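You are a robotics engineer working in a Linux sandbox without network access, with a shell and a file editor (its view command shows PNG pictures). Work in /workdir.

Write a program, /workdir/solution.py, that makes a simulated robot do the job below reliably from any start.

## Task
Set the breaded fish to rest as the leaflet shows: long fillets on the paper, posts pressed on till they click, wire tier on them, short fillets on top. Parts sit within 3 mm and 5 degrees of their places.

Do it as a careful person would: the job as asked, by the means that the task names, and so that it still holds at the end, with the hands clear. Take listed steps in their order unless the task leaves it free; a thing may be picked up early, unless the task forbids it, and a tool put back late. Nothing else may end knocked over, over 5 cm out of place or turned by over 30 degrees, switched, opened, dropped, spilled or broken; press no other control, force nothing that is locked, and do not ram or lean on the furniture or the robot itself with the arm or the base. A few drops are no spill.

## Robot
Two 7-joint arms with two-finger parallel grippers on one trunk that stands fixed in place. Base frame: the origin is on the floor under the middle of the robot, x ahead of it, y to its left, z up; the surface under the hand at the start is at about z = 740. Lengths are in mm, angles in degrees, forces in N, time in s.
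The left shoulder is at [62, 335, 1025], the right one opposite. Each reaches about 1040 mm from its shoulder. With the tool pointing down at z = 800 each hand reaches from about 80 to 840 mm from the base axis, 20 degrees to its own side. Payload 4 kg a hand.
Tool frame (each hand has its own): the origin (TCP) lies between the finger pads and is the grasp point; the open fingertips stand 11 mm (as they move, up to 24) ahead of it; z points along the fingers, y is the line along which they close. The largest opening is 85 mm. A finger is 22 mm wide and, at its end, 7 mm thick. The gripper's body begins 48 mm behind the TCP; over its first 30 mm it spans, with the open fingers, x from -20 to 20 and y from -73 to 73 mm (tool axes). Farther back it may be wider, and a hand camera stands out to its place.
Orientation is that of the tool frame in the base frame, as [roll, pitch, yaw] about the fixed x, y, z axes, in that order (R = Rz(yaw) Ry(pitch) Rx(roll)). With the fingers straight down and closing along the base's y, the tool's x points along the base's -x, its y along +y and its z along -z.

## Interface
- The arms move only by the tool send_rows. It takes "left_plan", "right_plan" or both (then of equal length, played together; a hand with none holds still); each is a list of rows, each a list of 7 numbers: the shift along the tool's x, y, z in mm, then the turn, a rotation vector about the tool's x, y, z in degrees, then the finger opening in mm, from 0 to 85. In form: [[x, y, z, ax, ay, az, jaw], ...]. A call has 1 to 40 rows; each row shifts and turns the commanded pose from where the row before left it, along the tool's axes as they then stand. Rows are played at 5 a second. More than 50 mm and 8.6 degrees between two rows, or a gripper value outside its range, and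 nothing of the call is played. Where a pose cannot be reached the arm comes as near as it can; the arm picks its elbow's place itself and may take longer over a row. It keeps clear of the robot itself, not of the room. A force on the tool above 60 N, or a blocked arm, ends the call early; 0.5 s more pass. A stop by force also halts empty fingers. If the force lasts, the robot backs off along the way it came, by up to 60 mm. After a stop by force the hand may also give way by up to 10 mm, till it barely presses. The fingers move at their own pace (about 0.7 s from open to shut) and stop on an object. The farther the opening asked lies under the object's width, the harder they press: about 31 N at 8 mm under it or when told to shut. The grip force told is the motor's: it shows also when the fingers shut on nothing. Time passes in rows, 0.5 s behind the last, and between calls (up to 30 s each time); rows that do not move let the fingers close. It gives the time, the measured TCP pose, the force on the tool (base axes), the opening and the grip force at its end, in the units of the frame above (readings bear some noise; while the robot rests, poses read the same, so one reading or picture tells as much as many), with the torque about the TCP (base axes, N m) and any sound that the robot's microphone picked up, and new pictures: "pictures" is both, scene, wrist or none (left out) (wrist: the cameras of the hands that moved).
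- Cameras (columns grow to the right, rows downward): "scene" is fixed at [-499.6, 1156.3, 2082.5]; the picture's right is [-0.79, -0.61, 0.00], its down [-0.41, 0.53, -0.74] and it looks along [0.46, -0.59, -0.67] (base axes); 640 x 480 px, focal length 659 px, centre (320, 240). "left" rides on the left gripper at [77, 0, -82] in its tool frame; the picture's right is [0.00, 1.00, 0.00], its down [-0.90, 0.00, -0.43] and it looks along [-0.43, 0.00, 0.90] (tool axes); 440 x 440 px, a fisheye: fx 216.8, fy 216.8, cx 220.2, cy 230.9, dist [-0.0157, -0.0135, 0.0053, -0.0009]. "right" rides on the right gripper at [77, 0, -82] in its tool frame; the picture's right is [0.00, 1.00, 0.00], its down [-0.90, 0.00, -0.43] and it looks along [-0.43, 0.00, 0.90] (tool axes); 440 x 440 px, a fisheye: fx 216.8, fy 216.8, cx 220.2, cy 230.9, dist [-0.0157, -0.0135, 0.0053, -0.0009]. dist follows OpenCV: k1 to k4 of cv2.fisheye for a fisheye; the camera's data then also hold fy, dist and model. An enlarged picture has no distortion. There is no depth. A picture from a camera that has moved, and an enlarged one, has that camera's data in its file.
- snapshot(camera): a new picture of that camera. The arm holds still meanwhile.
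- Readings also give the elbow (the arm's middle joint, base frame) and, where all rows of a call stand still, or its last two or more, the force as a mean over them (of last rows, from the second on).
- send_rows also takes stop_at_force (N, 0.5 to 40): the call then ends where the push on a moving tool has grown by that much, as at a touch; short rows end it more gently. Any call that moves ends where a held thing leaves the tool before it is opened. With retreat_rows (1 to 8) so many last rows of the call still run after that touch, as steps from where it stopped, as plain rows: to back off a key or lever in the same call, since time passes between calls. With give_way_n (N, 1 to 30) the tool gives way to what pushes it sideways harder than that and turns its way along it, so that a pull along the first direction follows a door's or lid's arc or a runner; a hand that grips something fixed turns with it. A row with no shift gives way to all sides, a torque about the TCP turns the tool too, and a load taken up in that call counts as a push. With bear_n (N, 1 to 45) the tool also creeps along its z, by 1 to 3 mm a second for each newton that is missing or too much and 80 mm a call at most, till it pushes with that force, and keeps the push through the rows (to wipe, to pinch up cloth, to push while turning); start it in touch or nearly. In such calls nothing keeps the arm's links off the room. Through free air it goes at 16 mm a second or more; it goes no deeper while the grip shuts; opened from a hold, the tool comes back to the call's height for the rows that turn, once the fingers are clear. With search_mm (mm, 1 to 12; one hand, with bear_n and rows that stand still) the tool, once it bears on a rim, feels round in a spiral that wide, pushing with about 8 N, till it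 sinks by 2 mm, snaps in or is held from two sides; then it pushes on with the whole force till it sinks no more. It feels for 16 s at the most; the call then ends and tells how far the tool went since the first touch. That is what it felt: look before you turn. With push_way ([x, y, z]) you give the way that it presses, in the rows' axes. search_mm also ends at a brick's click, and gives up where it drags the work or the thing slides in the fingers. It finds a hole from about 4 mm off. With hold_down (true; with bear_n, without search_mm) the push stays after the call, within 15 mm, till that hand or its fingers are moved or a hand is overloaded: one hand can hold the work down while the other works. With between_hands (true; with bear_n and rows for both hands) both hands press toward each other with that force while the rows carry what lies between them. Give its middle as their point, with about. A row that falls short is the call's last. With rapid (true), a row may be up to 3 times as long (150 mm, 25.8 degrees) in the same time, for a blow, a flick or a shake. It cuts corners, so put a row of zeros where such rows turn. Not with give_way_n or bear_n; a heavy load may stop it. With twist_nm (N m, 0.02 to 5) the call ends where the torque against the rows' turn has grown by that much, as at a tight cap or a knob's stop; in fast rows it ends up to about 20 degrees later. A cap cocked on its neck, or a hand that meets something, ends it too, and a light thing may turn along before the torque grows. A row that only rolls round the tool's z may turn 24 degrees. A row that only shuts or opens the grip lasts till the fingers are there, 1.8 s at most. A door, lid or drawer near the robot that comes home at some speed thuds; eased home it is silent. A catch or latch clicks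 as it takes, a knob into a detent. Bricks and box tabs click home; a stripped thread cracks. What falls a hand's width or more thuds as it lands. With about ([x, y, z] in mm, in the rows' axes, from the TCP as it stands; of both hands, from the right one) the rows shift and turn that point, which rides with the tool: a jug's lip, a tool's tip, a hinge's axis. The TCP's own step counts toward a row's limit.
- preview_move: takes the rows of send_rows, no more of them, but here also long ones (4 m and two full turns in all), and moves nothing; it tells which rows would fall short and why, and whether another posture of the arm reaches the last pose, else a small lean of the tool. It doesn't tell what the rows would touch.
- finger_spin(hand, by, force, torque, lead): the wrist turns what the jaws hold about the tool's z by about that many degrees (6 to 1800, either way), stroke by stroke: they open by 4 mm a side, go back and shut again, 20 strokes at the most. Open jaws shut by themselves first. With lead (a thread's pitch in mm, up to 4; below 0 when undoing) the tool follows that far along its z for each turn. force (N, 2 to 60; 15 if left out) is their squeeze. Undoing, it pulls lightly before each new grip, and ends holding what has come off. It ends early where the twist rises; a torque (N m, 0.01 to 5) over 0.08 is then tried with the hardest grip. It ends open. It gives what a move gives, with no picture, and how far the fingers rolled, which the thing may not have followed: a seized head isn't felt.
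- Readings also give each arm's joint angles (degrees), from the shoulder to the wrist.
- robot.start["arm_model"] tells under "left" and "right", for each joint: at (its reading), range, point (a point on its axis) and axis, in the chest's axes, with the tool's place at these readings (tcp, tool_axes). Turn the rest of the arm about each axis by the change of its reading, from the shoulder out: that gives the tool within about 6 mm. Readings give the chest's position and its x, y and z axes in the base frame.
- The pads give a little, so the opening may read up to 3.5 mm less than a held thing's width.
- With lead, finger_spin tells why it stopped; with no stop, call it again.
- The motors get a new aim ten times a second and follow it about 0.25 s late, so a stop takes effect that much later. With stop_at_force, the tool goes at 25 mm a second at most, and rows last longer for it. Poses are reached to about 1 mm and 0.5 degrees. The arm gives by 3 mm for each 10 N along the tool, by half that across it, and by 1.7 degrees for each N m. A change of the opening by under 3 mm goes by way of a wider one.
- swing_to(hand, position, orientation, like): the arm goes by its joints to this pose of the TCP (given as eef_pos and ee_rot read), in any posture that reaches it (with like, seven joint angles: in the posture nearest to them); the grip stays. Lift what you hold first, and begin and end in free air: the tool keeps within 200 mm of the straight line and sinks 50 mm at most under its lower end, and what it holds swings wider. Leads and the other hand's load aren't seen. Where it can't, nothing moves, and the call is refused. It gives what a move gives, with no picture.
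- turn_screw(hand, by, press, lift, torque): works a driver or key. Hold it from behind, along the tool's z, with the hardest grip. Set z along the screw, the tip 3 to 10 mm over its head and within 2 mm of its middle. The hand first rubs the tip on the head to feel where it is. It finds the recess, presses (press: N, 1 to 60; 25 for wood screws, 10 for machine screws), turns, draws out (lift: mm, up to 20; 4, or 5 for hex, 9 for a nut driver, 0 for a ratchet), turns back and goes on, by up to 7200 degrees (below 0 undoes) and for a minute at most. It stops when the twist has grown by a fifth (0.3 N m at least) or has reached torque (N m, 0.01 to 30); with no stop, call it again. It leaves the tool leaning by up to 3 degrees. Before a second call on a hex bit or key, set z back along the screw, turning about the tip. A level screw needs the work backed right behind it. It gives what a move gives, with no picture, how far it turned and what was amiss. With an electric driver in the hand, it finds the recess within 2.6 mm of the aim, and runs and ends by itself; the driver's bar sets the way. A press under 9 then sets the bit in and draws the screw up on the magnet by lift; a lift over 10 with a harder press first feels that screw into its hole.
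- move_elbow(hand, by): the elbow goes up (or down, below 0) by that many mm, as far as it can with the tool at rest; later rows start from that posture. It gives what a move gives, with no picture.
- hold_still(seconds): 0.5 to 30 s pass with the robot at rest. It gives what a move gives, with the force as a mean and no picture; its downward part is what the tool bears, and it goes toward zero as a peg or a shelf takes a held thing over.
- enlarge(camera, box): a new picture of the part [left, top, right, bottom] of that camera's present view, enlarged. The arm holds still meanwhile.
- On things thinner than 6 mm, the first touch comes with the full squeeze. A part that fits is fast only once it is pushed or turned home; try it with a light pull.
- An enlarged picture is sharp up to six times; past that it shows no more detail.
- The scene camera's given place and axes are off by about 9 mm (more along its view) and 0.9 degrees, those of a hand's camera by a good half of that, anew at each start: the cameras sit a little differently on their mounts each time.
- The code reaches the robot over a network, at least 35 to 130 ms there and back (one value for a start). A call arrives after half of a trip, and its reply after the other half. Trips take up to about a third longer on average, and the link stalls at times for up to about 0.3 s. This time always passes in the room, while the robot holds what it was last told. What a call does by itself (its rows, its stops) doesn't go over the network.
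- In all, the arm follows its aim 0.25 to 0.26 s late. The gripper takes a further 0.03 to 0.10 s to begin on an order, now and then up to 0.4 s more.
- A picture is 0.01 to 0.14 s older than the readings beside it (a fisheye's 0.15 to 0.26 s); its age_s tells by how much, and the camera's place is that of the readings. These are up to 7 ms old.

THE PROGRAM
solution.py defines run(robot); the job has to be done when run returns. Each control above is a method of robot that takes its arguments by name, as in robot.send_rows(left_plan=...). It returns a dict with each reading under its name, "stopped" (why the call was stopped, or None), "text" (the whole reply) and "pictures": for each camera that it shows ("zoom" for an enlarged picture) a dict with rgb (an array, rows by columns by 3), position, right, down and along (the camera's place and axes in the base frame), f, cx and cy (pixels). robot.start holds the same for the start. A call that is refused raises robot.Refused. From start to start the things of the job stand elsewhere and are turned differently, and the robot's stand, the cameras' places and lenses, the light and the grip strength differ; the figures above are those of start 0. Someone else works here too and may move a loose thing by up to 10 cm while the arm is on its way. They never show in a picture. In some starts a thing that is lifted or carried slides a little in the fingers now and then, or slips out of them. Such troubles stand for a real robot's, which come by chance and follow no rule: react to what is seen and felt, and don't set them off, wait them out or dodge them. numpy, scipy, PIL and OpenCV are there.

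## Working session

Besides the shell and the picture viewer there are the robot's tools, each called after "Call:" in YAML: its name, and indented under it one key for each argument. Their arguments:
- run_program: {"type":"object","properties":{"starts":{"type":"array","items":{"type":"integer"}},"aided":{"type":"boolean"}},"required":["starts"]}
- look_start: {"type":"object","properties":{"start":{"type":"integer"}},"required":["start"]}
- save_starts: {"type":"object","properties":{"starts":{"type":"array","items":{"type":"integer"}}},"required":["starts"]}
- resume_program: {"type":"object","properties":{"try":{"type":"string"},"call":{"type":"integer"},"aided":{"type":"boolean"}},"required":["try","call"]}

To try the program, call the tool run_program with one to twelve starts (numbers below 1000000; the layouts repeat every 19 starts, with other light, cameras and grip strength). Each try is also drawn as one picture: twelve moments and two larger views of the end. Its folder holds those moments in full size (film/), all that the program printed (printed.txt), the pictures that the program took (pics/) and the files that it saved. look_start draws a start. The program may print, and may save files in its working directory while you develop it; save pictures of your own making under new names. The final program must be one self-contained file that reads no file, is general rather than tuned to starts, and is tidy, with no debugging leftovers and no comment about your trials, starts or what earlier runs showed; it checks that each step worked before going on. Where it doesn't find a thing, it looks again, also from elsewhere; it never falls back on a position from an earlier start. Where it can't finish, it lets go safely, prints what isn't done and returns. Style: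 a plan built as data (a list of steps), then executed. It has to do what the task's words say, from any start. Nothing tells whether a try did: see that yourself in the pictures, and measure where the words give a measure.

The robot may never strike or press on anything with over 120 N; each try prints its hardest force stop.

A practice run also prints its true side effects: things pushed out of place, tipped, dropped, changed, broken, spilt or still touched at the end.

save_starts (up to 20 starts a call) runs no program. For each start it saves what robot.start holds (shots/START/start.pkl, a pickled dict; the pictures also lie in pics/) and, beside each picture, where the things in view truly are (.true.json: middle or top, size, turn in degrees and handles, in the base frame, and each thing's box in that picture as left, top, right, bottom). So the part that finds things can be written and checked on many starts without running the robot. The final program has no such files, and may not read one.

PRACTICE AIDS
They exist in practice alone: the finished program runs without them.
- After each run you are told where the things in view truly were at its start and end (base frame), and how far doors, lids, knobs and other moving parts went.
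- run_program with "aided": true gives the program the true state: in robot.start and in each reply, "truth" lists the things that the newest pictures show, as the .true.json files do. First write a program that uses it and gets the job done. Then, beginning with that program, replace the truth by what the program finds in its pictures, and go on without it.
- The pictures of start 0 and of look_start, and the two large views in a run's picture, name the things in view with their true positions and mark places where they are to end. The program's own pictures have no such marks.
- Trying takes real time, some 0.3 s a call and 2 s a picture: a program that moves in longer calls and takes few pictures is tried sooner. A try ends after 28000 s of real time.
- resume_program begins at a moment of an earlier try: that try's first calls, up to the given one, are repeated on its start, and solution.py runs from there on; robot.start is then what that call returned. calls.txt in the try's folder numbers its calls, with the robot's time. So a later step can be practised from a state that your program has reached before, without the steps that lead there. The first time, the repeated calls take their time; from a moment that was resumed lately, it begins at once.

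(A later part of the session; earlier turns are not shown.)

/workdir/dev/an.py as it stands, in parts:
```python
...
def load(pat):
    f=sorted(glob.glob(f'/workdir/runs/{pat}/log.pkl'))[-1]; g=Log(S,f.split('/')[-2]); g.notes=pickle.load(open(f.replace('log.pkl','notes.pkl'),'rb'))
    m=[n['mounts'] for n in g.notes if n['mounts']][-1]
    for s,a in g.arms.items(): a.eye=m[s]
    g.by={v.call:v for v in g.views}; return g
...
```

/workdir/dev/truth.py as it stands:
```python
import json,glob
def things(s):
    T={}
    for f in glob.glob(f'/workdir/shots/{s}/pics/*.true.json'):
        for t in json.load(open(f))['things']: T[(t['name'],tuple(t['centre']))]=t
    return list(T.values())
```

Call:
run_program:
  starts: [91,230,231,234,221,240,241,242]
  aided: true

```text
start 91: the program ran to its end; ended at 2169 s after 1091 calls; force stops 0; side effects: none; picture: runs/022_start91/film.png
truly, at the start (base frame, mm): lined resting pan middle [594.0, 155.0, 750.0], turned -88.0 degrees; upper wire tier middle [621.0, 577.0, 769.0], turned 153.0 degrees; long breaded fillet middle [626.0, -98.0, 762.0], turned -87.0 degrees; long breaded fillet middle [641.0, -166.0, 762.0], turned -83.0 degrees; long breaded fillet middle [592.0, -399.0, 750.0], turned 91.0 degrees; long breaded fillet middle [638.0, -299.0, 762.0], turned -94.0 degrees; short breaded fillet middle [422.0, -104.0, 762.0], turned 5.0 degrees; short breaded fillet middle [392.0, 44.0, 750.0], turned 62.0 degrees; short breaded fillet middle [473.0, -216.0, 762.0], turned -61.0 degrees; short breaded fillet middle [449.0, -392.0, 750.0], turned 127.0 degrees; rack post middle [368.0, 417.0, 776.0], turned 121.0 degrees; rack post middle [739.0, 319.0, 776.0], turned 171.0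 degrees; rack post middle [407.0, 273.0, 776.0], turned 94.0 degrees; rack post middle [380.0, 346.0, 776.0], turned -42.0 degrees; black dredging tray middle [560.0, -200.0, 756.0], turned -90.0 degrees; white drying board middle [567.0, 504.0, 750.0], turned -93.0 degrees
truly, at the end (base frame, mm): lined resting pan middle [594.0, 139.0, 750.0], turned -88.0 degrees; upper wire tier middle [614.0, 154.0, 813.0], turned 92.0 degrees; long breaded fillet middle [591.0, 230.0, 757.0], turned -87.0 degrees; long breaded fillet middle [596.0, 110.0, 757.0], turned -87.0 degrees; long breaded fillet middle [598.0, 50.0, 757.0], turned -89.0 degrees; long breaded fillet middle [593.0, 170.0, 757.0], turned -87.0 degrees; short breaded fillet middle [422.0, -104.0, 762.0], turned 5.0 degrees; short breaded fillet middle [392.0, 44.0, 750.0], turned 62.0 degrees; short breaded fillet middle [473.0, -216.0, 762.0], turned -61.0 degrees; short breaded fillet middle [449.0, -392.0, 750.0], turned 127.0 degrees; rack post middle [516.0, -4.0, 783.0], turned 78.0 degrees; rack post middle [671.0, 282.0, 783.0], turned 173.0 degrees; rack post middle [505.0, 276.0, 783.0], turned 96.0 degrees; rack post middle [682.0, 2.0, 783.0], turned -65.0 degrees; white drying board middle [567.0, 504.0, 750.0], turned -93.0 degrees; black dredging tray middle [560.0, -200.0, 756.0], turned -90.0 degrees
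set the wire tier on the posts: the left arm was stopped: stopped in row 1 (left hand): the held thing left the tool; the commanded pose is now the measured one
SWING at [613. 556. 870.] call 346
  width 17.6
The tier swung down in the fingers.
set the wire tier on the posts: the tier may have touched the long fillets
The tier swung down in the fingers.
set the wire tier on the posts: a tier is not where it was
set the wire tier on the posts: the tier does not hang as it should
set the wire tier on the posts: a tier is not where it was
set the wire tier on the posts: a tier is not where it was
Not done: set the wire tier on the posts, and the 6 steps after it.
calls 1092 pics 246 t 2169.4 cpu 181

start 230: the program ran to its end; ended at 1233 s after 644 calls; force stops 0; side effects: none; picture: runs/022_start230/film.png
truly, at the start (base frame, mm): lined resting pan middle [515.0, 55.0, 750.0], turned -90.0 degrees; upper wire tier middle [486.0, 516.0, 769.0], turned 49.0 degrees; long breaded fillet middle [576.0, -198.0, 762.0], turned -87.0 degrees; long breaded fillet middle [568.0, -266.0, 762.0], turned 88.0 degrees; long breaded fillet middle [455.0, -487.0, 750.0], turned 75.0 degrees; long breaded fillet middle [642.0, -376.0, 762.0], turned 16.0 degrees; short breaded fillet middle [429.0, -198.0, 762.0], turned -87.0 degrees; short breaded fillet middle [656.0, -82.0, 750.0], turned -177.0 degrees; short breaded fillet middle [429.0, -334.0, 762.0], turned -92.0 degrees; short breaded fillet middle [421.0, -402.0, 762.0], turned 93.0 degrees; rack post middle [695.0, 238.0, 776.0], turned -159.0 degrees; rack post middle [684.0, 121.0, 776.0], turned 80.0 degrees; rack post middle [384.0, 84.0, 776.0], turned -14.0 degrees; rack post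 middle [327.0, 214.0, 776.0], turned -168.0 degrees; black dredging tray middle [510.0, -300.0, 756.0], turned -90.0 degrees
truly, at the end (base frame, mm): lined resting pan middle [515.0, 55.0, 750.0], turned -90.0 degrees; upper wire tier middle [515.0, 56.0, 824.0], turned 91.0 degrees; long breaded fillet middle [514.0, 145.0, 757.0], turned -89.0 degrees; long breaded fillet middle [515.0, 85.0, 757.0], turned -90.0 degrees; long breaded fillet middle [516.0, -35.0, 757.0], turned -90.0 degrees; long breaded fillet middle [516.0, 24.0, 757.0], turned -90.0 degrees; short breaded fillet middle [514.0, 86.0, 819.0], turned -90.0 degrees; short breaded fillet middle [515.0, -33.0, 819.0], turned -90.0 degrees; short breaded fillet middle [515.0, 26.0, 819.0], turned -90.0 degrees; short breaded fillet middle [516.0, 144.0, 819.0], turned -90.0 degrees; rack post middle [598.0, 195.0, 783.0], turned -159.0 degrees; rack post middle [598.0, -85.0, 783.0], turned 65.0 degrees; rack post middle [432.0, -85.0, 783.0], turned -29.0 degrees; rack post middle [432.0, 195.0, 783.0], turned 177.0 degrees; black dredging tray middle [510.0, -300.0, 756.0], turned -90.0 degrees; white drying board middle [505.0, 390.0, 750.0], turned -90.0 degrees
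SWING at [497. 329. 870.] call 425
  width 17.1
The tier swung down in the fingers.
set the wire tier on the posts: the tier may have touched the long fillets
The fish is set to rest.
calls 645 pics 137 t 1233.3 cpu 157

start 231: the program ran to its end; ended at 1397 s after 752 calls; force stops 0; side effects: none; picture: runs/022_start231/film.png
truly, at the start (base frame, mm): lined resting pan middle [563.0, 61.0, 750.0], turned -92.0 degrees; upper wire tier middle [496.0, 446.0, 769.0], turned -10.0 degrees; long breaded fillet middle [576.0, -198.0, 762.0], turned -87.0 degrees; long breaded fillet middle [568.0, -266.0, 762.0], turned 88.0 degrees; long breaded fillet middle [576.0, -334.0, 762.0], turned -92.0 degrees; long breaded fillet middle [568.0, -402.0, 762.0], turned 93.0 degrees; short breaded fillet middle [334.0, -113.0, 750.0], turned -27.0 degrees; short breaded fillet middle [433.0, -176.0, 762.0], turned -63.0 degrees; short breaded fillet middle [397.0, -373.0, 762.0], turned 26.0 degrees; short breaded fillet middle [421.0, -498.0, 750.0], turned -60.0 degrees; rack post middle [388.0, 60.0, 776.0], turned -80.0 degrees; rack post middle [348.0, 286.0, 784.0], turned -142.0 degrees; rack post middle [451.0, 298.0, 784.0], turned 24.0 degrees; rack post middle [682.0, 301.0, 776.0], turned 155.0 degrees; black dredging tray middle [510.0, -300.0, 756.0], turned -90.0 degrees; white drying board middle [505.0, 390.0, 750.0], turned -90.0 degrees
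truly, at the end (base frame, mm): lined resting pan middle [563.0, 61.0, 750.0], turned -92.0 degrees; upper wire tier middle [563.0, 61.0, 824.0], turned -92.0 degrees; long breaded fillet middle [561.0, -30.0, 757.0], turned -90.0 degrees; long breaded fillet middle [562.0, 31.0, 757.0], turned -92.0 degrees; long breaded fillet middle [566.0, 152.0, 757.0], turned -92.0 degrees; long breaded fillet middle [564.0, 92.0, 757.0], turned -93.0 degrees; short breaded fillet middle [564.0, 93.0, 819.0], turned -92.0 degrees; short breaded fillet middle [560.0, -30.0, 819.0], turned -92.0 degrees; short breaded fillet middle [567.0, 151.0, 819.0], turned -93.0 degrees; short breaded fillet middle [562.0, 32.0, 819.0], turned -92.0 degrees; rack post middle [640.0, -82.0, 783.0], turned -112.0 degrees; rack post middle [475.0, -75.0, 783.0], turned -174.0 degrees; rack post middle [485.0, 205.0, 783.0], turned 7.0 degrees; rack post middle [651.0, 198.0, 783.0], turned 137.0 degrees; black dredging tray middle [510.0, -300.0, 756.0], turned -90.0 degrees; white drying board middle [505.0, 390.0, 750.0], turned -90.0 degrees
SWING at [507. 374. 869.] call 366
  width 16.8
The tier swung down in the fingers.
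set the wire tier on the posts: the tier may have touched the long fillets
SWING at [555. 107. 862.] call 407
  width 16.8
The tier swung down in the fingers.
The fish is set to rest.
calls 753 pics 157 t 1397.4 cpu 158

start 234: the program ran to its end; ended at 1148 s after 596 calls; force stops 0; side effects: none; picture: runs/022_start234/film.png
truly, at the start (base frame, mm): lined resting pan middle [515.0, 155.0, 750.0], turned -90.0 degrees; upper wire tier middle [544.0, 594.0, 769.0], turned -110.0 degrees; long breaded fillet middle [626.0, -107.0, 762.0], turned -143.0 degrees; long breaded fillet middle [408.0, -379.0, 750.0], turned 83.0 degrees; long breaded fillet middle [576.0, -234.0, 762.0], turned -92.0 degrees; long breaded fillet middle [568.0, -302.0, 762.0], turned 93.0 degrees; short breaded fillet middle [429.0, -98.0, 762.0], turned -87.0 degrees; short breaded fillet middle [421.0, -166.0, 762.0], turned 88.0 degrees; short breaded fillet middle [429.0, -234.0, 762.0], turned -92.0 degrees; short breaded fillet middle [421.0, -302.0, 762.0], turned 93.0 degrees; rack post middle [689.0, 254.0, 776.0], turned 54.0 degrees; rack post middle [366.0, 205.0, 776.0], turned 46.0 degrees; rack post middle [702.0, 176.0, 776.0], turned 128.0 degrees; rack post middle [365.0, 388.0, 784.0], turned 97.0 degrees; black dredging tray middle [510.0, -200.0, 756.0], turned -90.0 degrees; resting stand leaflet middle [854.0, 146.0, 873.0], turned -83.0 degrees
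truly, at the end (base frame, mm): lined resting pan middle [515.0, 155.0, 750.0], turned -90.0 degrees; upper wire tier middle [515.0, 155.0, 824.0], turned -89.0 degrees; long breaded fillet middle [515.0, 185.0, 757.0], turned -90.0 degrees; long breaded fillet middle [515.0, 65.0, 757.0], turned -90.0 degrees; long breaded fillet middle [515.0, 245.0, 757.0], turned -90.0 degrees; long breaded fillet middle [514.0, 126.0, 757.0], turned -89.0 degrees; short breaded fillet middle [515.0, 245.0, 819.0], turned -90.0 degrees; short breaded fillet middle [515.0, 125.0, 819.0], turned -90.0 degrees; short breaded fillet middle [516.0, 65.0, 819.0], turned -90.0 degrees; short breaded fillet middle [515.0, 186.0, 819.0], turned -90.0 degrees; rack post middle [598.0, 295.0, 783.0], turned 54.0 degrees; rack post middle [432.0, 295.0, 783.0], turned 61.0 degrees; rack post middle [598.0, 15.0, 783.0], turned 113.0 degrees; rack post middle [432.0, 15.0, 783.0], turned 51.0 degrees; white drying board middle [517.0, 492.0, 750.0], turned -92.0 degrees; black dredging tray middle [510.0, -200.0, 756.0], turned -90.0 degrees
SWING at [518. 197. 862.] call 315
  width 17.2
The tier swung down in the fingers.
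set the wire tier on the posts: the tier may have touched the long fillets
The tier swung down in the fingers.
The fish is set to rest.
calls 597 pics 117 t 1147.6 cpu 93

start 221: the program ran to its end; ended at 1166 s after 601 calls; force stops 0; side effects: none; picture: runs/022_start221/film.png
truly, at the start (base frame, mm): lined resting pan middle [468.0, 71.0, 750.0], turned -163.0 degrees; upper wire tier middle [463.0, 557.0, 769.0], turned 79.0 degrees; long breaded fillet middle [526.0, -148.0, 762.0], turned -87.0 degrees; long breaded fillet middle [518.0, -216.0, 762.0], turned 88.0 degrees; long breaded fillet middle [525.0, -361.0, 762.0], turned -93.0 degrees; long breaded fillet middle [501.0, -431.0, 750.0], turned -93.0 degrees; short breaded fillet middle [391.0, -122.0, 762.0], turned 96.0 degrees; short breaded fillet middle [371.0, -216.0, 762.0], turned 88.0 degrees; short breaded fillet middle [379.0, -284.0, 762.0], turned -92.0 degrees; short breaded fillet middle [349.0, -374.0, 762.0], turned -113.0 degrees; rack post middle [473.0, 319.0, 784.0], turned -144.0 degrees; rack post middle [376.0, 360.0, 784.0], turned 102.0 degrees; rack post middle [296.0, 252.0, 776.0], turned 74.0 degrees; rack post middle [652.0, 371.0, 776.0], turned -33.0 degrees; black dredging tray middle [460.0, -250.0, 756.0], turned -90.0 degrees; resting stand leaflet middle [787.0, 218.0, 873.0], turned -93.0 degrees
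truly, at the end (base frame, mm): lined resting pan middle [468.0, 71.0, 750.0], turned -163.0 degrees; upper wire tier middle [468.0, 73.0, 824.0], turned 17.0 degrees; long breaded fillet middle [554.0, 98.0, 757.0], turned -163.0 degrees; long breaded fillet middle [497.0, 81.0, 757.0], turned -163.0 degrees; long breaded fillet middle [439.0, 62.0, 757.0], turned -162.0 degrees; long breaded fillet middle [382.0, 46.0, 757.0], turned -162.0 degrees; short breaded fillet middle [438.0, 63.0, 819.0], turned -163.0 degrees; short breaded fillet middle [555.0, 99.0, 819.0], turned -163.0 degrees; short breaded fillet middle [497.0, 82.0, 819.0], turned -163.0 degrees; short breaded fillet middle [382.0, 45.0, 819.0], turned -163.0 degrees; rack post middle [626.0, 33.0, 783.0], turned -172.0 degrees; rack post middle [310.0, 110.0, 783.0], turned 60.0 degrees; rack post middle [358.0, -49.0, 783.0], turned 46.0 degrees; rack post middle [578.0, 191.0, 783.0], turned -46.0 degrees; white drying board middle [448.0, 452.0, 750.0], turned -88.0 degrees; black dredging tray middle [460.0, -250.0, 756.0], turned -90.0 degrees
SWING at [468. 313. 865.] call 321
  width 17.4
The tier swung down in the fingers.
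set the wire tier on the posts: the tier may have touched the long fillets
The fish is set to rest.
calls 602 pics 118 t 1165.7 cpu 99

start 240: the program ran to its end; ended at 1347 s after 687 calls; force stops 0; side effects: none; picture: runs/022_start240/film.png
truly, at the start (base frame, mm): lined resting pan middle [468.0, 71.0, 750.0], turned -163.0 degrees; upper wire tier middle [463.0, 557.0, 769.0], turned 79.0 degrees; long breaded fillet middle [526.0, -148.0, 762.0], turned -87.0 degrees; long breaded fillet middle [518.0, -216.0, 762.0], turned 88.0 degrees; long breaded fillet middle [525.0, -361.0, 762.0], turned -93.0 degrees; long breaded fillet middle [501.0, -431.0, 750.0], turned -93.0 degrees; short breaded fillet middle [391.0, -122.0, 762.0], turned 96.0 degrees; short breaded fillet middle [371.0, -216.0, 762.0], turned 88.0 degrees; short breaded fillet middle [379.0, -284.0, 762.0], turned -92.0 degrees; short breaded fillet middle [349.0, -374.0, 762.0], turned -113.0 degrees; rack post middle [473.0, 319.0, 784.0], turned -144.0 degrees; rack post middle [376.0, 360.0, 784.0], turned 102.0 degrees; rack post middle [296.0, 252.0, 776.0], turned 74.0 degrees; rack post middle [652.0, 371.0, 776.0], turned -33.0 degrees; black dredging tray middle [460.0, -250.0, 756.0], turned -90.0 degrees; resting stand leaflet middle [787.0, 218.0, 873.0], turned -93.0 degrees
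truly, at the end (base frame, mm): lined resting pan middle [454.0, 70.0, 750.0], turned -159.0 degrees; upper wire tier middle [463.0, 557.0, 769.0], turned 79.0 degrees; long breaded fillet middle [484.0, 81.0, 757.0], turned -160.0 degrees; long breaded fillet middle [576.0, 91.0, 757.0], turned -161.0 degrees; long breaded fillet middle [427.0, 61.0, 757.0], turned -159.0 degrees; long breaded fillet middle [370.0, 39.0, 757.0], turned -159.0 degrees; short breaded fillet middle [391.0, -122.0, 762.0], turned 96.0 degrees; short breaded fillet middle [371.0, -216.0, 762.0], turned 88.0 degrees; short breaded fillet middle [379.0, -284.0, 762.0], turned -92.0 degrees; short breaded fillet middle [349.0, -374.0, 762.0], turned -113.0 degrees; rack post middle [614.0, 43.0, 783.0], turned -168.0 degrees; rack post middle [376.0, 360.0, 784.0], turned 102.0 degrees; rack post middle [296.0, 252.0, 776.0], turned 74.0 degrees; rack post middle [554.0, 198.0, 783.0], turned -66.0 degrees; white drying board middle [448.0, 452.0, 750.0], turned -88.0 degrees; black dredging tray middle [460.0, -250.0, 756.0], turned -90.0 degrees
press post 2 on till it clicks: the left arm was stopped: stopped in row 15 (left hand): the held thing left the tool; the commanded pose is now the measured one
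press post 2 on till it clicks: the fingers came down on something
press post 2 on till it clicks: the left arm fell short of its goal
press post 2 on till it clicks: the left arm fell short of its goal
press post 2 on till it clicks: the left arm fell short of its goal
press post 2 on till it clicks: the left arm fell short of its goal
press post 2 on till it clicks: the left arm fell short of its goal
press post 2 on till it clicks: the left arm fell short of its goal
press post 2 on till it clicks: the left arm fell short of its goal
press post 2 on till it clicks: the left arm fell short of its goal
press post 2 on till it clicks: the left arm fell short of its goal
press post 2 on till it clicks: the left arm fell short of its goal
Not done: press post 2 on till it clicks, and the 10 steps after it.
calls 688 pics 133 t 1347.3 cpu 279

start 241: the program ran to its end; ended at 1175 s after 633 calls; force stops 0; side effects: none; picture: runs/022_start241/film.png
truly, at the start (base frame, mm): lined resting pan middle [459.0, 139.0, 750.0], turned -180.0 degrees; upper wire tier middle [577.0, 554.0, 769.0], turned 146.0 degrees; long breaded fillet middle [576.0, -148.0, 762.0], turned -87.0 degrees; long breaded fillet middle [615.0, -36.0, 750.0], turned -100.0 degrees; long breaded fillet middle [576.0, -284.0, 762.0], turned -92.0 degrees; long breaded fillet middle [568.0, -352.0, 762.0], turned 93.0 degrees; short breaded fillet middle [429.0, -148.0, 762.0], turned -87.0 degrees; short breaded fillet middle [421.0, -216.0, 762.0], turned 88.0 degrees; short breaded fillet middle [429.0, -284.0, 762.0], turned -92.0 degrees; short breaded fillet middle [410.0, -359.0, 762.0], turned -125.0 degrees; rack post middle [535.0, 287.0, 776.0], turned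 -126.0 degrees; rack post middle [663.0, 225.0, 776.0], turned -175.0 degrees; rack post middle [377.0, 358.0, 784.0], turned 1.0 degrees; rack post middle [655.0, 286.0, 776.0], turned -53.0 degrees; black dredging tray middle [510.0, -250.0, 756.0], turned -90.0 degrees
truly, at the end (base frame, mm): lined resting pan middle [459.0, 139.0, 750.0], turned -180.0 degrees; upper wire tier middle [458.0, 140.0, 824.0], turned -180.0 degrees; long breaded fillet middle [489.0, 141.0, 757.0], turned -180.0 degrees; long breaded fillet middle [368.0, 139.0, 757.0], turned -180.0 degrees; long breaded fillet middle [549.0, 140.0, 757.0], turned -180.0 degrees; long breaded fillet middle [429.0, 139.0, 757.0], turned -180.0 degrees; short breaded fillet middle [548.0, 140.0, 819.0], turned 180.0 degrees; short breaded fillet middle [488.0, 140.0, 819.0], turned -180.0 degrees; short breaded fillet middle [428.0, 140.0, 819.0], turned -180.0 degrees; short breaded fillet middle [368.0, 140.0, 819.0], turned 180.0 degrees; rack post middle [318.0, 222.0, 783.0], turned -141.0 degrees; rack post middle [599.0, 57.0, 783.0], turned 170.0 degrees; rack post middle [319.0, 56.0, 783.0], turned -44.0 degrees; rack post middle [598.0, 223.0, 783.0], turned -49.0 degrees; white drying board middle [526.0, 459.0, 750.0], turned -89.0 degrees; black dredging tray middle [510.0, -250.0, 756.0], turned -90.0 degrees
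SWING at [579. 552. 848.] call 329
  width 16.6
The tier swung down in the fingers.
SWING at [459. 139. 853.] call 355
  width 14.4
The tier swung down in the fingers.
set the wire tier on the posts: the tier may have touched the long fillets
set the wire tier on the posts: the left arm was stopped: stopped in row 2 (left hand): the held thing left the tool; the commanded pose is now the measured one
The fish is set to rest.
calls 634 pics 125 t 1174.7 cpu 110

start 242: the program ran to its end; ended at 846 s after 450 calls; force stops 0; side effects: none; picture: runs/022_start242/film.png
truly, at the start (base frame, mm): lined resting pan middle [563.0, 126.0, 750.0], turned -180.0 degrees; upper wire tier middle [660.0, 478.0, 769.0], turned 174.0 degrees; long breaded fillet middle [661.0, -176.0, 762.0], turned 83.0 degrees; long breaded fillet middle [668.0, -266.0, 762.0], turned 88.0 degrees; long breaded fillet middle [667.0, -83.0, 750.0], turned -68.0 degrees; long breaded fillet middle [668.0, -402.0, 762.0], turned 93.0 degrees; short breaded fillet middle [529.0, -198.0, 762.0], turned -87.0 degrees; short breaded fillet middle [418.0, -387.0, 750.0], turned 4.0 degrees; short breaded fillet middle [526.0, -300.0, 762.0], turned 130.0 degrees; short breaded fillet middle [587.0, -489.0, 750.0], turned -123.0 degrees; rack post middle [651.0, 284.0, 784.0], turned -19.0 degrees; rack post middle [432.0, 268.0, 776.0], turned -143.0 degrees; rack post middle [760.0, -4.0, 776.0], turned 125.0 degrees; rack post middle [426.0, 348.0, 776.0], turned 23.0 degrees; black dredging tray middle [610.0, -300.0, 756.0], turned -90.0 degrees; white drying board middle [627.0, 399.0, 750.0], turned -89.0 degrees
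truly, at the end (base frame, mm): lined resting pan middle [563.0, 126.0, 750.0], turned -180.0 degrees; upper wire tier middle [660.0, 478.0, 769.0], turned 174.0 degrees; long breaded fillet middle [659.0, -193.0, 762.0], turned 82.0 degrees; long breaded fillet middle [532.0, 126.0, 757.0], turned -179.0 degrees; long breaded fillet middle [652.0, 126.0, 757.0], turned -180.0 degrees; long breaded fillet middle [593.0, 126.0, 757.0], turned -180.0 degrees; short breaded fillet middle [529.0, -198.0, 762.0], turned -87.0 degrees; short breaded fillet middle [418.0, -387.0, 750.0], turned 4.0 degrees; short breaded fillet middle [526.0, -300.0, 762.0], turned 130.0 degrees; short breaded fillet middle [587.0, -489.0, 750.0], turned -123.0 degrees; rack post middle [651.0, 284.0, 784.0], turned -19.0 degrees; rack post middle [432.0, 268.0, 776.0], turned -143.0 degrees; rack post middle [760.0, -4.0, 776.0], turned 125.0 degrees; rack post middle [426.0, 348.0, 776.0], turned 23.0 degrees; black dredging tray middle [610.0, -300.0, 756.0], turned -90.0 degrees; white drying board middle [627.0, 399.0, 750.0], turned -89.0 degrees
lay long fillet 4 on the paper: the right arm fell short of its goal
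lay long fillet 4 on the paper: the right arm fell short of its goal
lay long fillet 4 on the paper: the right arm fell short of its goal
lay long fillet 4 on the paper: the right arm fell short of its goal
lay long fillet 4 on the paper: the right arm fell short of its goal
lay long fillet 4 on the paper: the right arm fell short of its goal
lay long fillet 4 on the paper: the right arm fell short of its goal
lay long fillet 4 on the paper: the right arm fell short of its goal
lay long fillet 4 on the paper: the right arm fell short of its goal
lay long fillet 4 on the paper: the right arm fell short of its goal
lay long fillet 4 on the paper: the right arm fell short of its goal
Not done: lay long fillet 4 on the paper, and the 14 steps after it.
calls 451 pics 74 t 845.8 cpu 82
```

```bash
cd /workdir/dev; export OMP_NUM_THREADS=1 OPENBLAS_NUM_THREADS=1; timeout 500 python3 -u show.py 022_start242 notes 60 200 | cut -c1-260
```

```text
63  views_round ['right', 8] -> 
63  calibrate ['right', 8] -> True
63  calibrate_camera err [ 0.5 -0.2  0.5] 0.5 calls (38, 63)
89  views_round ['left', 8] -> 
89  calibrate ['left', 12] -> True
89  calibrate_camera err [ 0.6 -0.1  0.5] 0.3 calls (63, 89)
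89  take_stock [('pa', 562, 126), ('le', 857, 95), ('tr', 610, -299), ('ti', 660, 478), ('lo', 669, -401), ('lo', 668, -265), ('lo', 668, -82), ('sh', 586, -486), ('sh', 529, -198), ('lo', 661, -174), ('sh', 527, -300), ('sh', 418, -388), ('po', 426, 348), ('p
89  find_parts [] -> True
89  choose long fillet at [668. -82. 740.] left jaw 58.0 lean 14 cost 2.3 
91  watch long fillet moved [-0.4  0.4  0. ] -0.5 err [-0.7  1.6  0.5] -0.1 q 0.66 0.15
93  watch long fillet moved [ 0.3 -0.7  0. ] 0.1 err [-0.4  0.9  0.5] -0.1 q 0.69 0.13
98 t264 take [] -> True
101  see_load long fillet load [ 2.3  0.5 27.5] err [-0.4 -0.3 -0.2] -0.1 q 0.78 0.86
101  check_stand err [ 0.5 -0.   0.5] 0.3 calls (101, 101) q 0.78 0.86
103  see_load long fillet load [ 2.2  0.5 27.5] err [-0.3 -0.4  0. ] -0.1 q 0.86
109 t288 let_go [0] -> 
111  watch long fillet moved [0.4 0.2 0. ] 0.0 err [ 0.2  0.3 -0.1] 0.4 q 0.92 0.23
111  lay_fillet ['long fillet', 0] -> True
111  choose long fillet at [ 669. -401.  752.] right jaw 58.0 lean 0 cost 1.2 
114  watch long fillet moved [-0.9  0.1  0. ] -0.2 err [ 0.4 -0.8  0.5] 0.4 q 0.72 0.33
116  watch long fillet moved [-0.2  0.7  0. ] -0.2 err [ 0.2 -0.1  0.5] 0.2 q 0.79 0.16
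121 t308 take [] -> True
123  see_load long fillet load [ 8.8  0.6 24.7] err [-0.5 -0.3  0.3] 0.3 q 0.45 0.81
123  check_stand err [ 0.5 -0.   0.5] 0.4 calls (123, 123) q 0.45 0.81
125  see_load long fillet load [ 8.9  0.5 24.7] err [-0.4 -0.8 -0.3] 0.2 q 0.94
131 t325 let_go [1] -> 
133  watch long fillet moved [0.3 0.2 0. ] -0.2 err [ 0.4 -0.1 -0.1] 0.0 q 0.91 0.35
133  lay_fillet ['long fillet', 1] -> True
133  choose long fillet at [ 668. -265.  752.] right jaw 58.0 lean 0 cost 0.0 
135  watch long fillet moved [-0.3  0.6  0. ] 0.8 err [0.8 0.2 0.5] 0.6 q 0.73 0.28
137  watch long fillet moved [-0.5  0.   0. ] -0.4 err [0.3 0.2 0.5] 0.2 q 0.79 0.24
142 t343 take [] -> True
144  see_load long fillet load [-0.8  0.3 25.5] err [-0.2 -0.1 -0.1] 0.2 q 0.49 0.83
144  check_stand err [ 0.5 -0.1  0.5] 0.4 calls (144, 144) q 0.49 0.83
146  see_load long fillet load [-0.8  0.4 25.5] err [-0.6 -0.3  0.3] 0.3 q 0.93
152 t358 let_go [2] -> 
154  watch long fillet moved [0.6 0.  0. ] -0.1 err [ 0.4  0.2 -0.1] -0.3 q 0.92 0.33
154  lay_fillet ['long fillet', 2] -> True
154  choose long fillet at [ 661. -174.  752.] right jaw 0.0 lean 0 cost 65.0 NOT FINAL
156  watch long fillet moved [-1.2  0.2  0. ] -0.8 err [0.6 0.8 0.5] 0.8 q 0.74 0.34
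158  watch long fillet moved [ 0.4 -0.   0. ] -1.7 err [0.9 0.8 0.5] -0.9 q 0.82 0.49
165  watch long fillet moved [-0.3 -2.1  0. ] -2.0 err [-0.7 -0.3  0.5] 0.0 q 0.74 0.38
165  drag [] -> 
165  lay_fillet ['long fillet', 3] -> False
165  choose long fillet at [ 651. -196.  752.] right jaw 58.0 lean 0 cost 0.0 
167  watch long fillet moved [0.1 0.3 0. ] 0.0 err [-0.6 -0.   0.5] 0.1 q 0.74 0.40
169  watch long fillet moved [0.2 0.3 0. ] -0.1 err [-0.5  0.2  0.5] -0.0 q 0.78 0.36
174 t391 take [] -> True
176  see_load long fillet load [-2.6  0.5 24.5] err [-0.2  0.   0.6] 0.3 q 0.60 0.82
186  side_views ['right'] -> 
```

View /workdir/runs/022_start242/film.png

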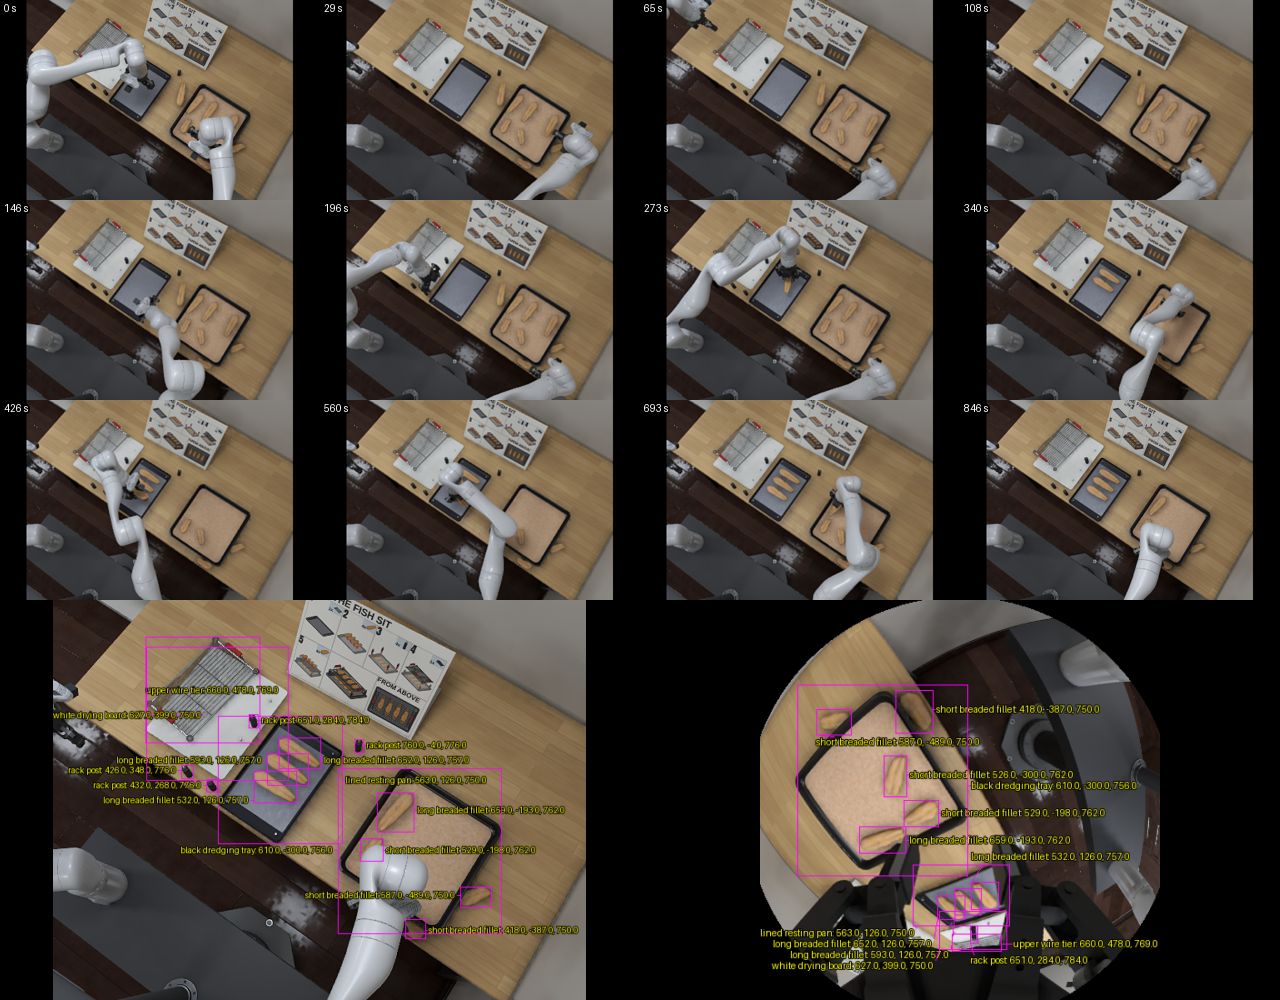

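```bash
cd /workdir/dev; export OMP_NUM_THREADS=1 OPENBLAS_NUM_THREADS=1; timeout 500 python3 -u show.py 022_start242 notes 174 260 | cut -c1-200; timeout 500 python3 -u show.py 022_start242 calls 174 215 | cut -c1-420
```

```text
174 t391 take [] -> True
176  see_load long fillet load [-2.6  0.5 24.5] err [-0.2  0.   0.6] 0.3 q 0.60 0.82
186  side_views ['right'] -> 
203 t442 views_round ['right', 4] -> raised Trouble('the right arm fell short of its goal')
203 t442 check_stand err [ 0.5 -0.6  0.5] 0.5 calls (176, 203) q 
203 t442 lay_fillet ['long fillet', 3] -> raised Trouble('the right arm fell short of its goal')
209 t457 let_go [] -> 
211 t459 recover [] -> 
211 t459 choose long fillet at [ 652. -195.  752.] right jaw 58.0 lean 0 cost 0.0 
213  watch long fillet moved [-0.1  0.1  0. ] 0.6 err [-1.  -0.1  0.6] 0.7 q 0.73 0.41
215  watch long fillet moved [0.4 0.2 0. ] -0.2 err [-0.7  0.1  0.6] 0.5 q 0.78 0.32
220 t471 take [] -> True
229 t484 lay_fillet ['long fillet', 3] -> raised Trouble('the right arm fell short of its goal')
235 t498 let_go [] -> 
237 t500 recover [] -> 
237 t500 choose long fillet at [ 654. -194.  752.] right jaw 58.0 lean 0 cost 0.0 
239  watch long fillet moved [-0.4 -0.7  0. ] 0.1 err [-0.6 -0.2  0.7] 1.0 q 0.74 0.40
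241  watch long fillet moved [0.3 0.4 0. ] -0.1 err [-0.3  0.2  0.7] 0.9 q 0.77 0.35
246 t512 take [] -> True
253 t522 lay_fillet ['long fillet', 3] -> raised Trouble('the right arm fell short of its goal')
259 t536 let_go [] -> 
174 send r 7 {} [653.5, -196.4, 801.1] [-179.8, 0.2, -9.9] F [-0.3, -0.1, -1.1] w 38.3
175 send r 24 {} [472.7, 128.7, 865.6] [-179.9, 0.2, 90.7] F [-0.2, 0.1, -1.5] w 38.3
176 snapshot right
177 send r 10 {} [556.0, 141.3, 920.1] [179.9, -9.8, 102.0] F [-0.1, 0.6, 0.0] w 38.3
178 snapshot right
179 send r 7 {} [575.0, 48.0, 930.0] [-179.9, -36.8, 102.0] F [-1.3, 0.5, -1.1] w 38.3
180 move r 0 {'hand': 'right', 'by': 300.0} [575.4, 47.6, 928.4] [-179.9, -36.6, 101.9] F [-0.2, 0.2, -1.2] w 38.3
181 send r 2 {} [580.8, 18.3, 931.0] [180.0, -44.9, 101.9] F [0.2, 0.5, -0.7] w 38.3
182 move r 0 {'hand': 'right', 'by': 300.0} [581.0, 18.7, 931.2] [180.0, -44.8, 102.0] F [-0.4, 0.0, -1.5] w 38.3
183 send r 3 {} [588.7, -16.6, 932.7] [-180.0, -55.0, 102.1] F [0.5, 1.0, 0.0] w 38.3
184 move r 0 {'hand': 'right', 'by': 300.0} [589.0, -16.5, 932.6] [180.0, -54.9, 102.1] F [0.5, 0.3, -1.3] w 38.3
185 send r 3 {} [589.0, -16.7, 932.5] [180.0, -54.9, 102.1] F [0.1, 0.4, -1.3] w 38.3
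186 snapshot right
187 send r 11 {} [558.9, 6.4, 926.1] [-180.0, -47.6, 62.1] F [-1.4, 0.7, -0.8] w 38.3
188 move r 0 {'hand': 'right', 'by': 300.0} [559.0, 6.5, 925.9] [-179.9, -47.7, 62.1] F [-0.7, -0.9, -0.6] w 38.3
189 send r 11 {} [535.4, 37.0, 919.2] [-179.7, -39.9, 20.0] F [1.1, 0.1, -1.2] w 38.3
190 move r 0 {'hand': 'right', 'by': 300.0} [535.3, 37.0, 918.8] [-179.7, -39.9, 20.0] F [0.0, 0.2, -0.4] w 38.3
191 send r 29 {} [502.2, 94.9, 900.7] [179.9, -22.0, -77.6] F [0.6, -0.5, -0.6] w 38.3
192 snapshot right
193 send r 23 {} [586.3, 136.0, 900.6] [-179.9, -5.3, 12.2] F [0.0, -0.2, -1.3] w 38.3
194 snapshot right
195 send r 4 {} [580.8, 131.9, 912.3] [-179.8, -8.0, 28.8] F [-0.3, -0.1, -1.3] w 38.3
196 move r 0 {'hand': 'right', 'by': 300.0} [580.6, 132.0, 911.9] [-179.8, -8.0, 28.8] F [0.3, -0.4, 0.1] w 38.3
197 send r 7 {} [570.7, 120.5, 934.5] [-179.8, -14.4, 62.1] F [-0.1, -0.4, -0.4] w 38.3
198 move r 0 {'hand': 'right', 'by': 300.0} [570.4, 120.8, 934.0] [-179.9, -14.4, 62.1] F [0.1, 1.3, -1.2] w 38.3
199 send r 3 {} [568.6, 117.0, 938.5] [-179.9, -15.7, 69.5] F [0.2, -1.0, -0.4] w 38.3
200 move r 0 {'hand': 'right', 'by': 300.0} [568.7, 116.9, 939.5] [-179.9, -15.7, 69.5] F [-0.4, -1.2, -1.8] w 38.3
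201 send r 9 {} [569.3, 116.2, 938.6] [-179.9, -15.6, 69.5] F [-0.8, -0.3, -0.8] w 38.3
202 send r 14 {} [569.4, 116.2, 938.1] [-179.5, -15.9, 69.4] F [-1.0, -0.3, -0.6] w 38.3
203 send r 14 {} [568.5, 115.5, 938.6] [-179.6, -16.0, 69.5] F [-0.6, -0.4, -0.3] w 38.3
204 send r 3 {} [581.5, 67.9, 926.7] [-179.6, -13.8, 57.0] F [0.8, 0.4, -1.6] w 38.3
205 move r 0 {'hand': 'right', 'by': 300.0} [581.1, 68.1, 927.8] [-179.7, -13.6, 57.2] F [0.2, 1.0, -1.1] w 38.3
206 send r 21 {} [654.6, -195.1, 801.3] [-179.8, -0.1, -9.5] F [0.5, 1.0, -0.6] w 38.3
207 send r 12 {'stop_at_force': 4.0} [654.7, -195.0, 776.6] [-179.8, -0.2, -9.5] F [0.2, 0.4, -0.3] w 38.3 stopped in row 8 (right hand): the force on the tool changed by as much as was asked; the commanded pose now lies on the row's line, as far along as the tool got
208 send r 1 {} [654.7, -195.0, 776.6] [-179.8, -0.2, -9.5] F [-1.0, -0.2, -0.4] w 45.9
209 send r 8 {} [654.3, -195.0, 827.0] [-179.8, -0.2, -9.5] F [-0.8, 0.6, -0.6] w 45.9
210 send r 1 {} [654.2, -195.0, 826.7] [-179.8, -0.1, -9.5] F [0.1, -0.9, 0.2] w 45.9
211 send r 7 {} [653.7, -195.6, 872.1] [-179.8, -0.2, -9.5] F [0.5, 0.2, 0.1] w 45.9
212 send r 3 {} [654.1, -195.5, 887.2] [-179.9, -0.1, -10.0] F [0.4, 0.3, 1.3] w 58.1
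213 snapshot right
214 send r 6 {} [653.1, -195.5, 826.1] [-179.9, 0.0, -9.5] F [-0.1, 0.6, 0.4] w 58.1
215 snapshot right
```

```bash
cd /workdir/dev; export OMP_NUM_THREADS=1 OPENBLAS_NUM_THREADS=1; cat > t_jt.py <<'E'
from an import *
g=load(sys.argv[1]); lo,hi=map(int,sys.argv[2:4])
print({s:g.L[0][2]['arm_model'][s]['range'] for s in ('left','right')})
for i in range(lo,hi):
    n,k,r,tag=g.L[i]
    s='left' if 'left_plan' in k else 'right' if 'right_plan' in k else k.get('hand')
    if s:
        extra=[l[:200] for l in r['text'].split('\n') if not re.match(r'(left|right)[_ ]|time|chest|truth',l)]
        print(i,n[:4],s[0],len(k.get(s+'_plan',[])),np.round(r[s+'_eef_pos']).astype(int),np.round(r[s+'_ee_rot']).astype(int),'J',np.round(r[s+'_joint angles']).astype(int),'E',np.round(r[s+'_elbow']).astype(int),'w',r[s+'_grip_width'],*extra)
E
timeout 500 python3 -u t_jt.py 022_start242 165 260
```

```text
{'left': [[-175.0, 175.0], [-126.0, 126.0], [-175.0, 175.0], [2.0, 145.0], [-175.0, 175.0], [-117.0, 117.0], [-175.0, 175.0]], 'right': [[-175.0, 175.0], [-126.0, 126.0], [-175.0, 175.0], [2.0, 145.0], [-175.0, 175.0], [-117.0, 117.0], [-175.0, 175.0]]}
166 send r 3 [ 652 -197  885] [180   0 -10] J [ 22  49  21  63 -17  71 -12] E [ 357 -216 1299] w 58.4
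168 send r 6 [ 652 -196  826] [-180    0  -10] J [ 22  52  20  67 -18  63 -11] E [ 372 -208 1280] w 58.4
170 send r 4 [ 652 -196  817] [180   0 -10] J [ 22  53  20  68 -18  62 -11] E [ 375 -209 1275] w 58.4
171 send r 4 [ 653 -197  809] [180   0 -10] J [ 22  54  20  68 -18  61 -11] E [ 379 -209 1273] w 58.4
172 send r 9 [ 654 -196  776] [-180    0  -10] J [ 21  56  19  69 -19  58 -10] E [ 392 -204 1255] w 58.4
173 send r 1 [ 654 -196  776] [-180    0  -10] J [ 21  56  19  69 -19  58 -10] E [ 390 -207 1258] w 38.3
174 send r 7 [ 654 -196  801] [-180    0  -10] J [ 21  54  19  68 -18  60 -11] E [ 384 -212 1265] w 38.3
175 send r 24 [473 129 866] [-180    0   91] J [47 51 -2 61  2 69 42] E [ 288  -98 1292] w 38.3
177 send r 10 [556 141 920] [180 -10 102] J [37 56 -9 42 -1 78 61] E [ 341 -128 1261] w 38.3
179 send r 7 [575  48 930] [-180  -37  102] J [  7  50 -27  69 -19  59  88] E [ 378 -301 1302] w 38.3
180 move r 0 [575  48 928] [-180  -37  102] J [ 10  48 -20  69 -25  60  91] E [ 369 -282 1304] w 38.3
181 send r 2 [581  18 931] [180 -45 102] J [  1  50 -25  72 -30  60 100] E [ 384 -332 1293] w 38.3
182 move r 0 [581  19 931] [180 -45 102] J [  4  49 -18  72 -36  62 104] E [ 374 -313 1302] w 38.3
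183 send r 3 [589 -17 933] [-180  -55  102] J [ -5  54 -23  73 -41  66 114] E [ 396 -367 1276] w 38.3
184 move r 0 [589 -16 933] [180 -55 102] J [ -2  52 -16  73 -46  68 116] E [ 391 -346 1281] w 38.3
185 send r 3 [589 -17 932] [180 -55 102] J [ -2  52 -16  73 -46  68 116] E [ 391 -346 1281] w 38.3
187 send r 11 [559   6 926] [-180  -48   62] J [  2  34 -24 110 -85  18 123] E [ 296 -328 1374] w 38.3
188 move r 0 [559   6 926] [-180  -48   62] J [ 10  33 -12 110 -89  24 124] E [ 283 -294 1381] w 38.3
189 send r 11 [535  37 919] [-180  -40   20] J [  64   31   26  110 -149   -6  125] E [ 163 -137 1382] w 38.3
190 move r 0 [535  37 919] [-180  -40   20] J [  56   30   14  110 -118  -10   96] E [ 181 -158 1388] w 38.3
191 send r 29 [502  95 901] [180 -22 -78] J [  50   62  -10   35 -155  -98   47] E [ 305  -50 1223] w 38.3
193 send r 23 [586 136 901] [-180   -5   12] J [  34   63  -34   34 -146  -84  139] E [ 372 -125 1216] w 38.3
195 send r 4 [581 132 912] [-180   -8   29] J [  31   59  -36   43 -146  -77  153] E [ 367 -152 1246] w 38.3
196 move r 0 [581 132 912] [-180   -8   29] J [  36   56  -19   44 -162  -74  159] E [ 342 -130 1261] w 38.3
197 send r 7 [571 120 934] [-180  -14   62] J [  16   61  -67   57 -126  -75  176] E [ 413 -236 1235] w 38.3
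198 move r 0 [570 121 934] [-180  -14   62] J [  16   61  -67   57 -126  -74  176] E [ 412 -238 1237] w 38.3
199 send r 3 [569 117 938] [-180  -16   70] J [  15   81 -113   58  -84  -99  176] E [ 462 -236 1099] w 38.3
200 move r 0 [569 117 940] [-180  -16   70] J [  14   78 -108   58  -90  -96  176] E [ 459 -242 1118] w 38.3
201 send r 9 [569 116 939] [-180  -16   70] J [  14   78 -108   58  -90  -96  176] E [ 458 -241 1118] w 38.3
202 send r 14 [569 116 938] [-180  -16   69] J [  15   80 -111   58  -87  -97  176] E [ 461 -238 1103] w 38.3
203 send r 14 [568 116 939] [-180  -16   70] J [  14   80 -111   58  -87  -97  175] E [ 464 -241 1104] w 38.3
204 send r 3 [582  68 927] [-180  -14   57] J [  10   80 -109   64  -87  -98  163] E [ 471 -274 1105] w 38.3
205 move r 0 [581  68 928] [-180  -14   57] J [  11   56  -61   64 -132  -70  174] E [ 400 -278 1262] w 38.3
206 send r 21 [ 655 -195  801] [-180    0  -10] J [  -6   62  -44   66 -139  -67  133] E [ 425 -377 1231] w 38.3
207 send r 12 [ 655 -195  777] [-180    0  -10] J [  -6   63  -43   67 -138  -64  132] E [ 434 -377 1219] w 38.3 stopped in row 8 (right hand): the force on the tool changed by as much as was asked; the commanded pose now lies on the row's line, as far along as the tool got
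208 send r 1 [ 655 -195  777] [-180    0  -10] J [  -6   63  -43   67 -138  -64  132] E [ 434 -377 1219] w 45.9
209 send r 8 [ 654 -195  827] [-180    0  -10] J [  -6   60  -45   65 -139  -70  134] E [ 418 -377 1242] w 45.9
210 send r 1 [ 654 -195  827] [-180    0  -10] J [  -6   60  -45   65 -139  -70  134] E [ 420 -377 1239] w 45.9
211 send r 7 [ 654 -196  872] [-180    0  -10] J [  -7   57  -47   62 -140  -75  135] E [ 406 -377 1259] w 45.9
212 send r 3 [ 654 -196  887] [-180    0  -10] J [  -6   56  -48   61 -141  -77  135] E [ 402 -379 1260] w 58.1
214 send r 6 [ 653 -196  826] [-180    0  -10] J [  -6   60  -45   65 -140  -70  134] E [ 419 -376 1242] w 58.1
216 send r 4 [ 654 -196  818] [180   0 -10] J [  -6   60  -44   66 -139  -69  133] E [ 421 -377 1239] w 58.1
217 send r 4 [ 654 -194  809] [180   0 -10] J [  -6   61  -44   66 -138  -68  132] E [ 426 -376 1235] w 58.1
218 send r 8 [ 654 -195  776] [180   0 -10] J [  -6   64  -43   68 -136  -64  131] E [ 434 -377 1218] w 58.1
219 send r 1 [ 654 -195  776] [180   0 -10] J [  -6   64  -44   68 -136  -64  132] E [ 431 -376 1214] w 38.4
220 send r 7 [ 654 -195  801] [180   0 -10] J [  -6   62  -45   66 -137  -67  132] E [ 425 -376 1229] w 38.4
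221 send r 10 [600 -98 868] [-180    0   21] J [   0   57  -52   68 -136  -74  150] E [ 409 -337 1258] w 38.4
222 move r 0 [600 -97 867] [-180    0   21] J [  13   48  -21   69 -163  -65  166] E [ 366 -264 1305] w 38.4
223 send r 4 [552 -11 867] [-180    0   47] J [  13   53  -42   70 -145  -69  172] E [ 387 -259 1281] w 38.4
224 move r 0 [551 -11 866] [180   0  47] J [  15   52  -40   70 -147  -69  173] E [ 381 -252 1283] w 38.4
225 send r 7 [487  96 868] [180   0  80] J [  20   85 -109   65  -85 -109  175] E [ 459 -200 1065] w 38.4
226 move r 0 [488  96 867] [180   0  80] J [  19   83 -104   65  -90 -106  175] E [ 457 -206 1083] w 38.4
227 send r 3 [487  96 867] [180   0  80] J [  19   83 -104   65  -90 -106  175] E [ 457 -206 1083] w 38.4
228 send r 7 [487  96 867] [180   0  80] J [  19   83 -104   65  -90 -106  175] E [ 457 -206 1083] w 38.4
229 send r 7 [483  98 866] [180   0  81] J [  21   87 -113   65  -82 -111  175] E [ 459 -194 1055] w 38.4
230 send r 4 [514  46 866] [180  -1  65] J [  12   82 -103   69  -92 -104  163] E [ 466 -258 1089] w 38.4
231 move r 0 [515  46 865] [180  -1  65] J [  15   59  -57   69 -132  -75  175] E [ 409 -246 1248] w 38.4
232 send r 19 [ 656 -194  800] [-180   -1   -9] J [  -6   61  -42   67 -139  -66  134] E [ 423 -372 1234] w 38.4
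233 send r 12 [ 656 -194  776] [-180   -1   -9] J [  -6   63  -42   68 -138  -63  133] E [ 431 -373 1220] w 38.4 stopped in row 9 (right hand): the force on the tool changed by as much as was asked; the commanded pose now lies on the row's line, as far along as the tool got
234 send r 1 [ 656 -194  776] [-180   -1  -10] J [  -6   63  -42   68 -138  -63  132] E [ 431 -373 1220] w 46.1
235 send r 8 [ 656 -195  826] [-180   -1  -10] J [  -6   60  -44   66 -140  -69  134] E [ 417 -373 1242] w 46.1
236 send r 1 [ 656 -195  826] [-180   -1  -10] J [  -6   60  -44   66 -140  -69  134] E [ 417 -374 1242] w 46.1
237 send r 7 [ 656 -194  873] [-180   -1  -10] J [  -6   57  -46   62 -141  -74  135] E [ 404 -374 1260] w 46.1
238 send r 3 [ 656 -194  887] [-180    0   -9] J [  -6   56  -47   60 -142  -77  136] E [ 403 -374 1265] w 57.9
240 send r 6 [ 656 -196  827] [-180    0   -9] J [  -6   60  -44   65 -140  -69  135] E [ 416 -377 1239] w 57.9
242 send r 4 [ 656 -195  818] [-180   -1   -9] J [  -6   60  -44   66 -139  -68  134] E [ 420 -375 1238] w 57.9
243 send r 4 [ 655 -195  808] [-180   -1   -9] J [  -6   61  -44   67 -139  -66  133] E [ 421 -374 1234] w 57.9
244 send r 8 [ 655 -195  776] [-180    0   -9] J [  -6   63  -43   68 -137  -64  133] E [ 432 -378 1220] w 57.9
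245 send r 1 [ 655 -195  777] [-179    0   -9] J [  -6   63  -43   68 -137  -64  133] E [ 430 -377 1221] w 38.2
246 send r 7 [ 656 -194  802] [-180    0   -9] J [  -6   62  -44   67 -138  -66  133] E [ 422 -379 1230] w 38.2
247 send r 10 [601 -97 867] [-180    0   21] J [   1   56  -51   68 -138  -73  151] E [ 409 -332 1263] w 38.2
248 move r 0 [601 -97 866] [-180    0   21] J [  15   48  -17   69 -166  -64  169] E [ 361 -256 1308] w 38.2
249 send r 5 [539  10 866] [-180    0   54] J [  15   54  -44   69 -143  -71  175] E [ 393 -250 1276] w 38.2
250 move r 0 [538  10 865] [-180    0   54] J [  15   54  -45   69 -143  -71  175] E [ 393 -250 1276] w 38.2
251 send r 9 [494  88 864] [-180    0   78] J [  18   82 -102   64  -93 -104  175] E [ 458 -214 1091] w 38.2
252 send r 7 [493  89 864] [-180    0   79] J [  19   85 -108   64  -87 -108  176] E [ 458 -207 1068] w 38.2
253 send r 7 [489  93 865] [180   0  80] J [  20   87 -113   65  -82 -112  175] E [ 459 -194 1050] w 38.2
254 send r 4 [518  41 868] [180   0  64] J [  12   82 -103   68  -92 -105  162] E [ 468 -259 1088] w 38.2
255 move r 0 [518  42 867] [180   0  64] J [  15   59  -58   68 -132  -76  175] E [ 408 -247 1248] w 38.2
256 send r 19 [ 655 -196  802] [-180    0   -9] J [  -6   61  -43   67 -139  -66  134] E [ 422 -373 1233] w 38.2
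257 send r 12 [ 655 -195  777] [-180   -1   -9] J [  -6   63  -42   68 -138  -64  133] E [ 431 -375 1219] w 38.2 stopped in row 9 (right hand): the force on the tool changed by as much as was asked; the commanded pose now lies on the row's line, as far along as the tool got
258 send r 1 [ 656 -195  777] [-180    0   -9] J [  -6   63  -42   67 -138  -64  134] E [ 431 -376 1219] w 45.9
259 send r 8 [ 656 -196  827] [-180    0   -9] J [  -6   60  -45   65 -140  -69  135] E [ 416 -377 1242] w 45.9
```

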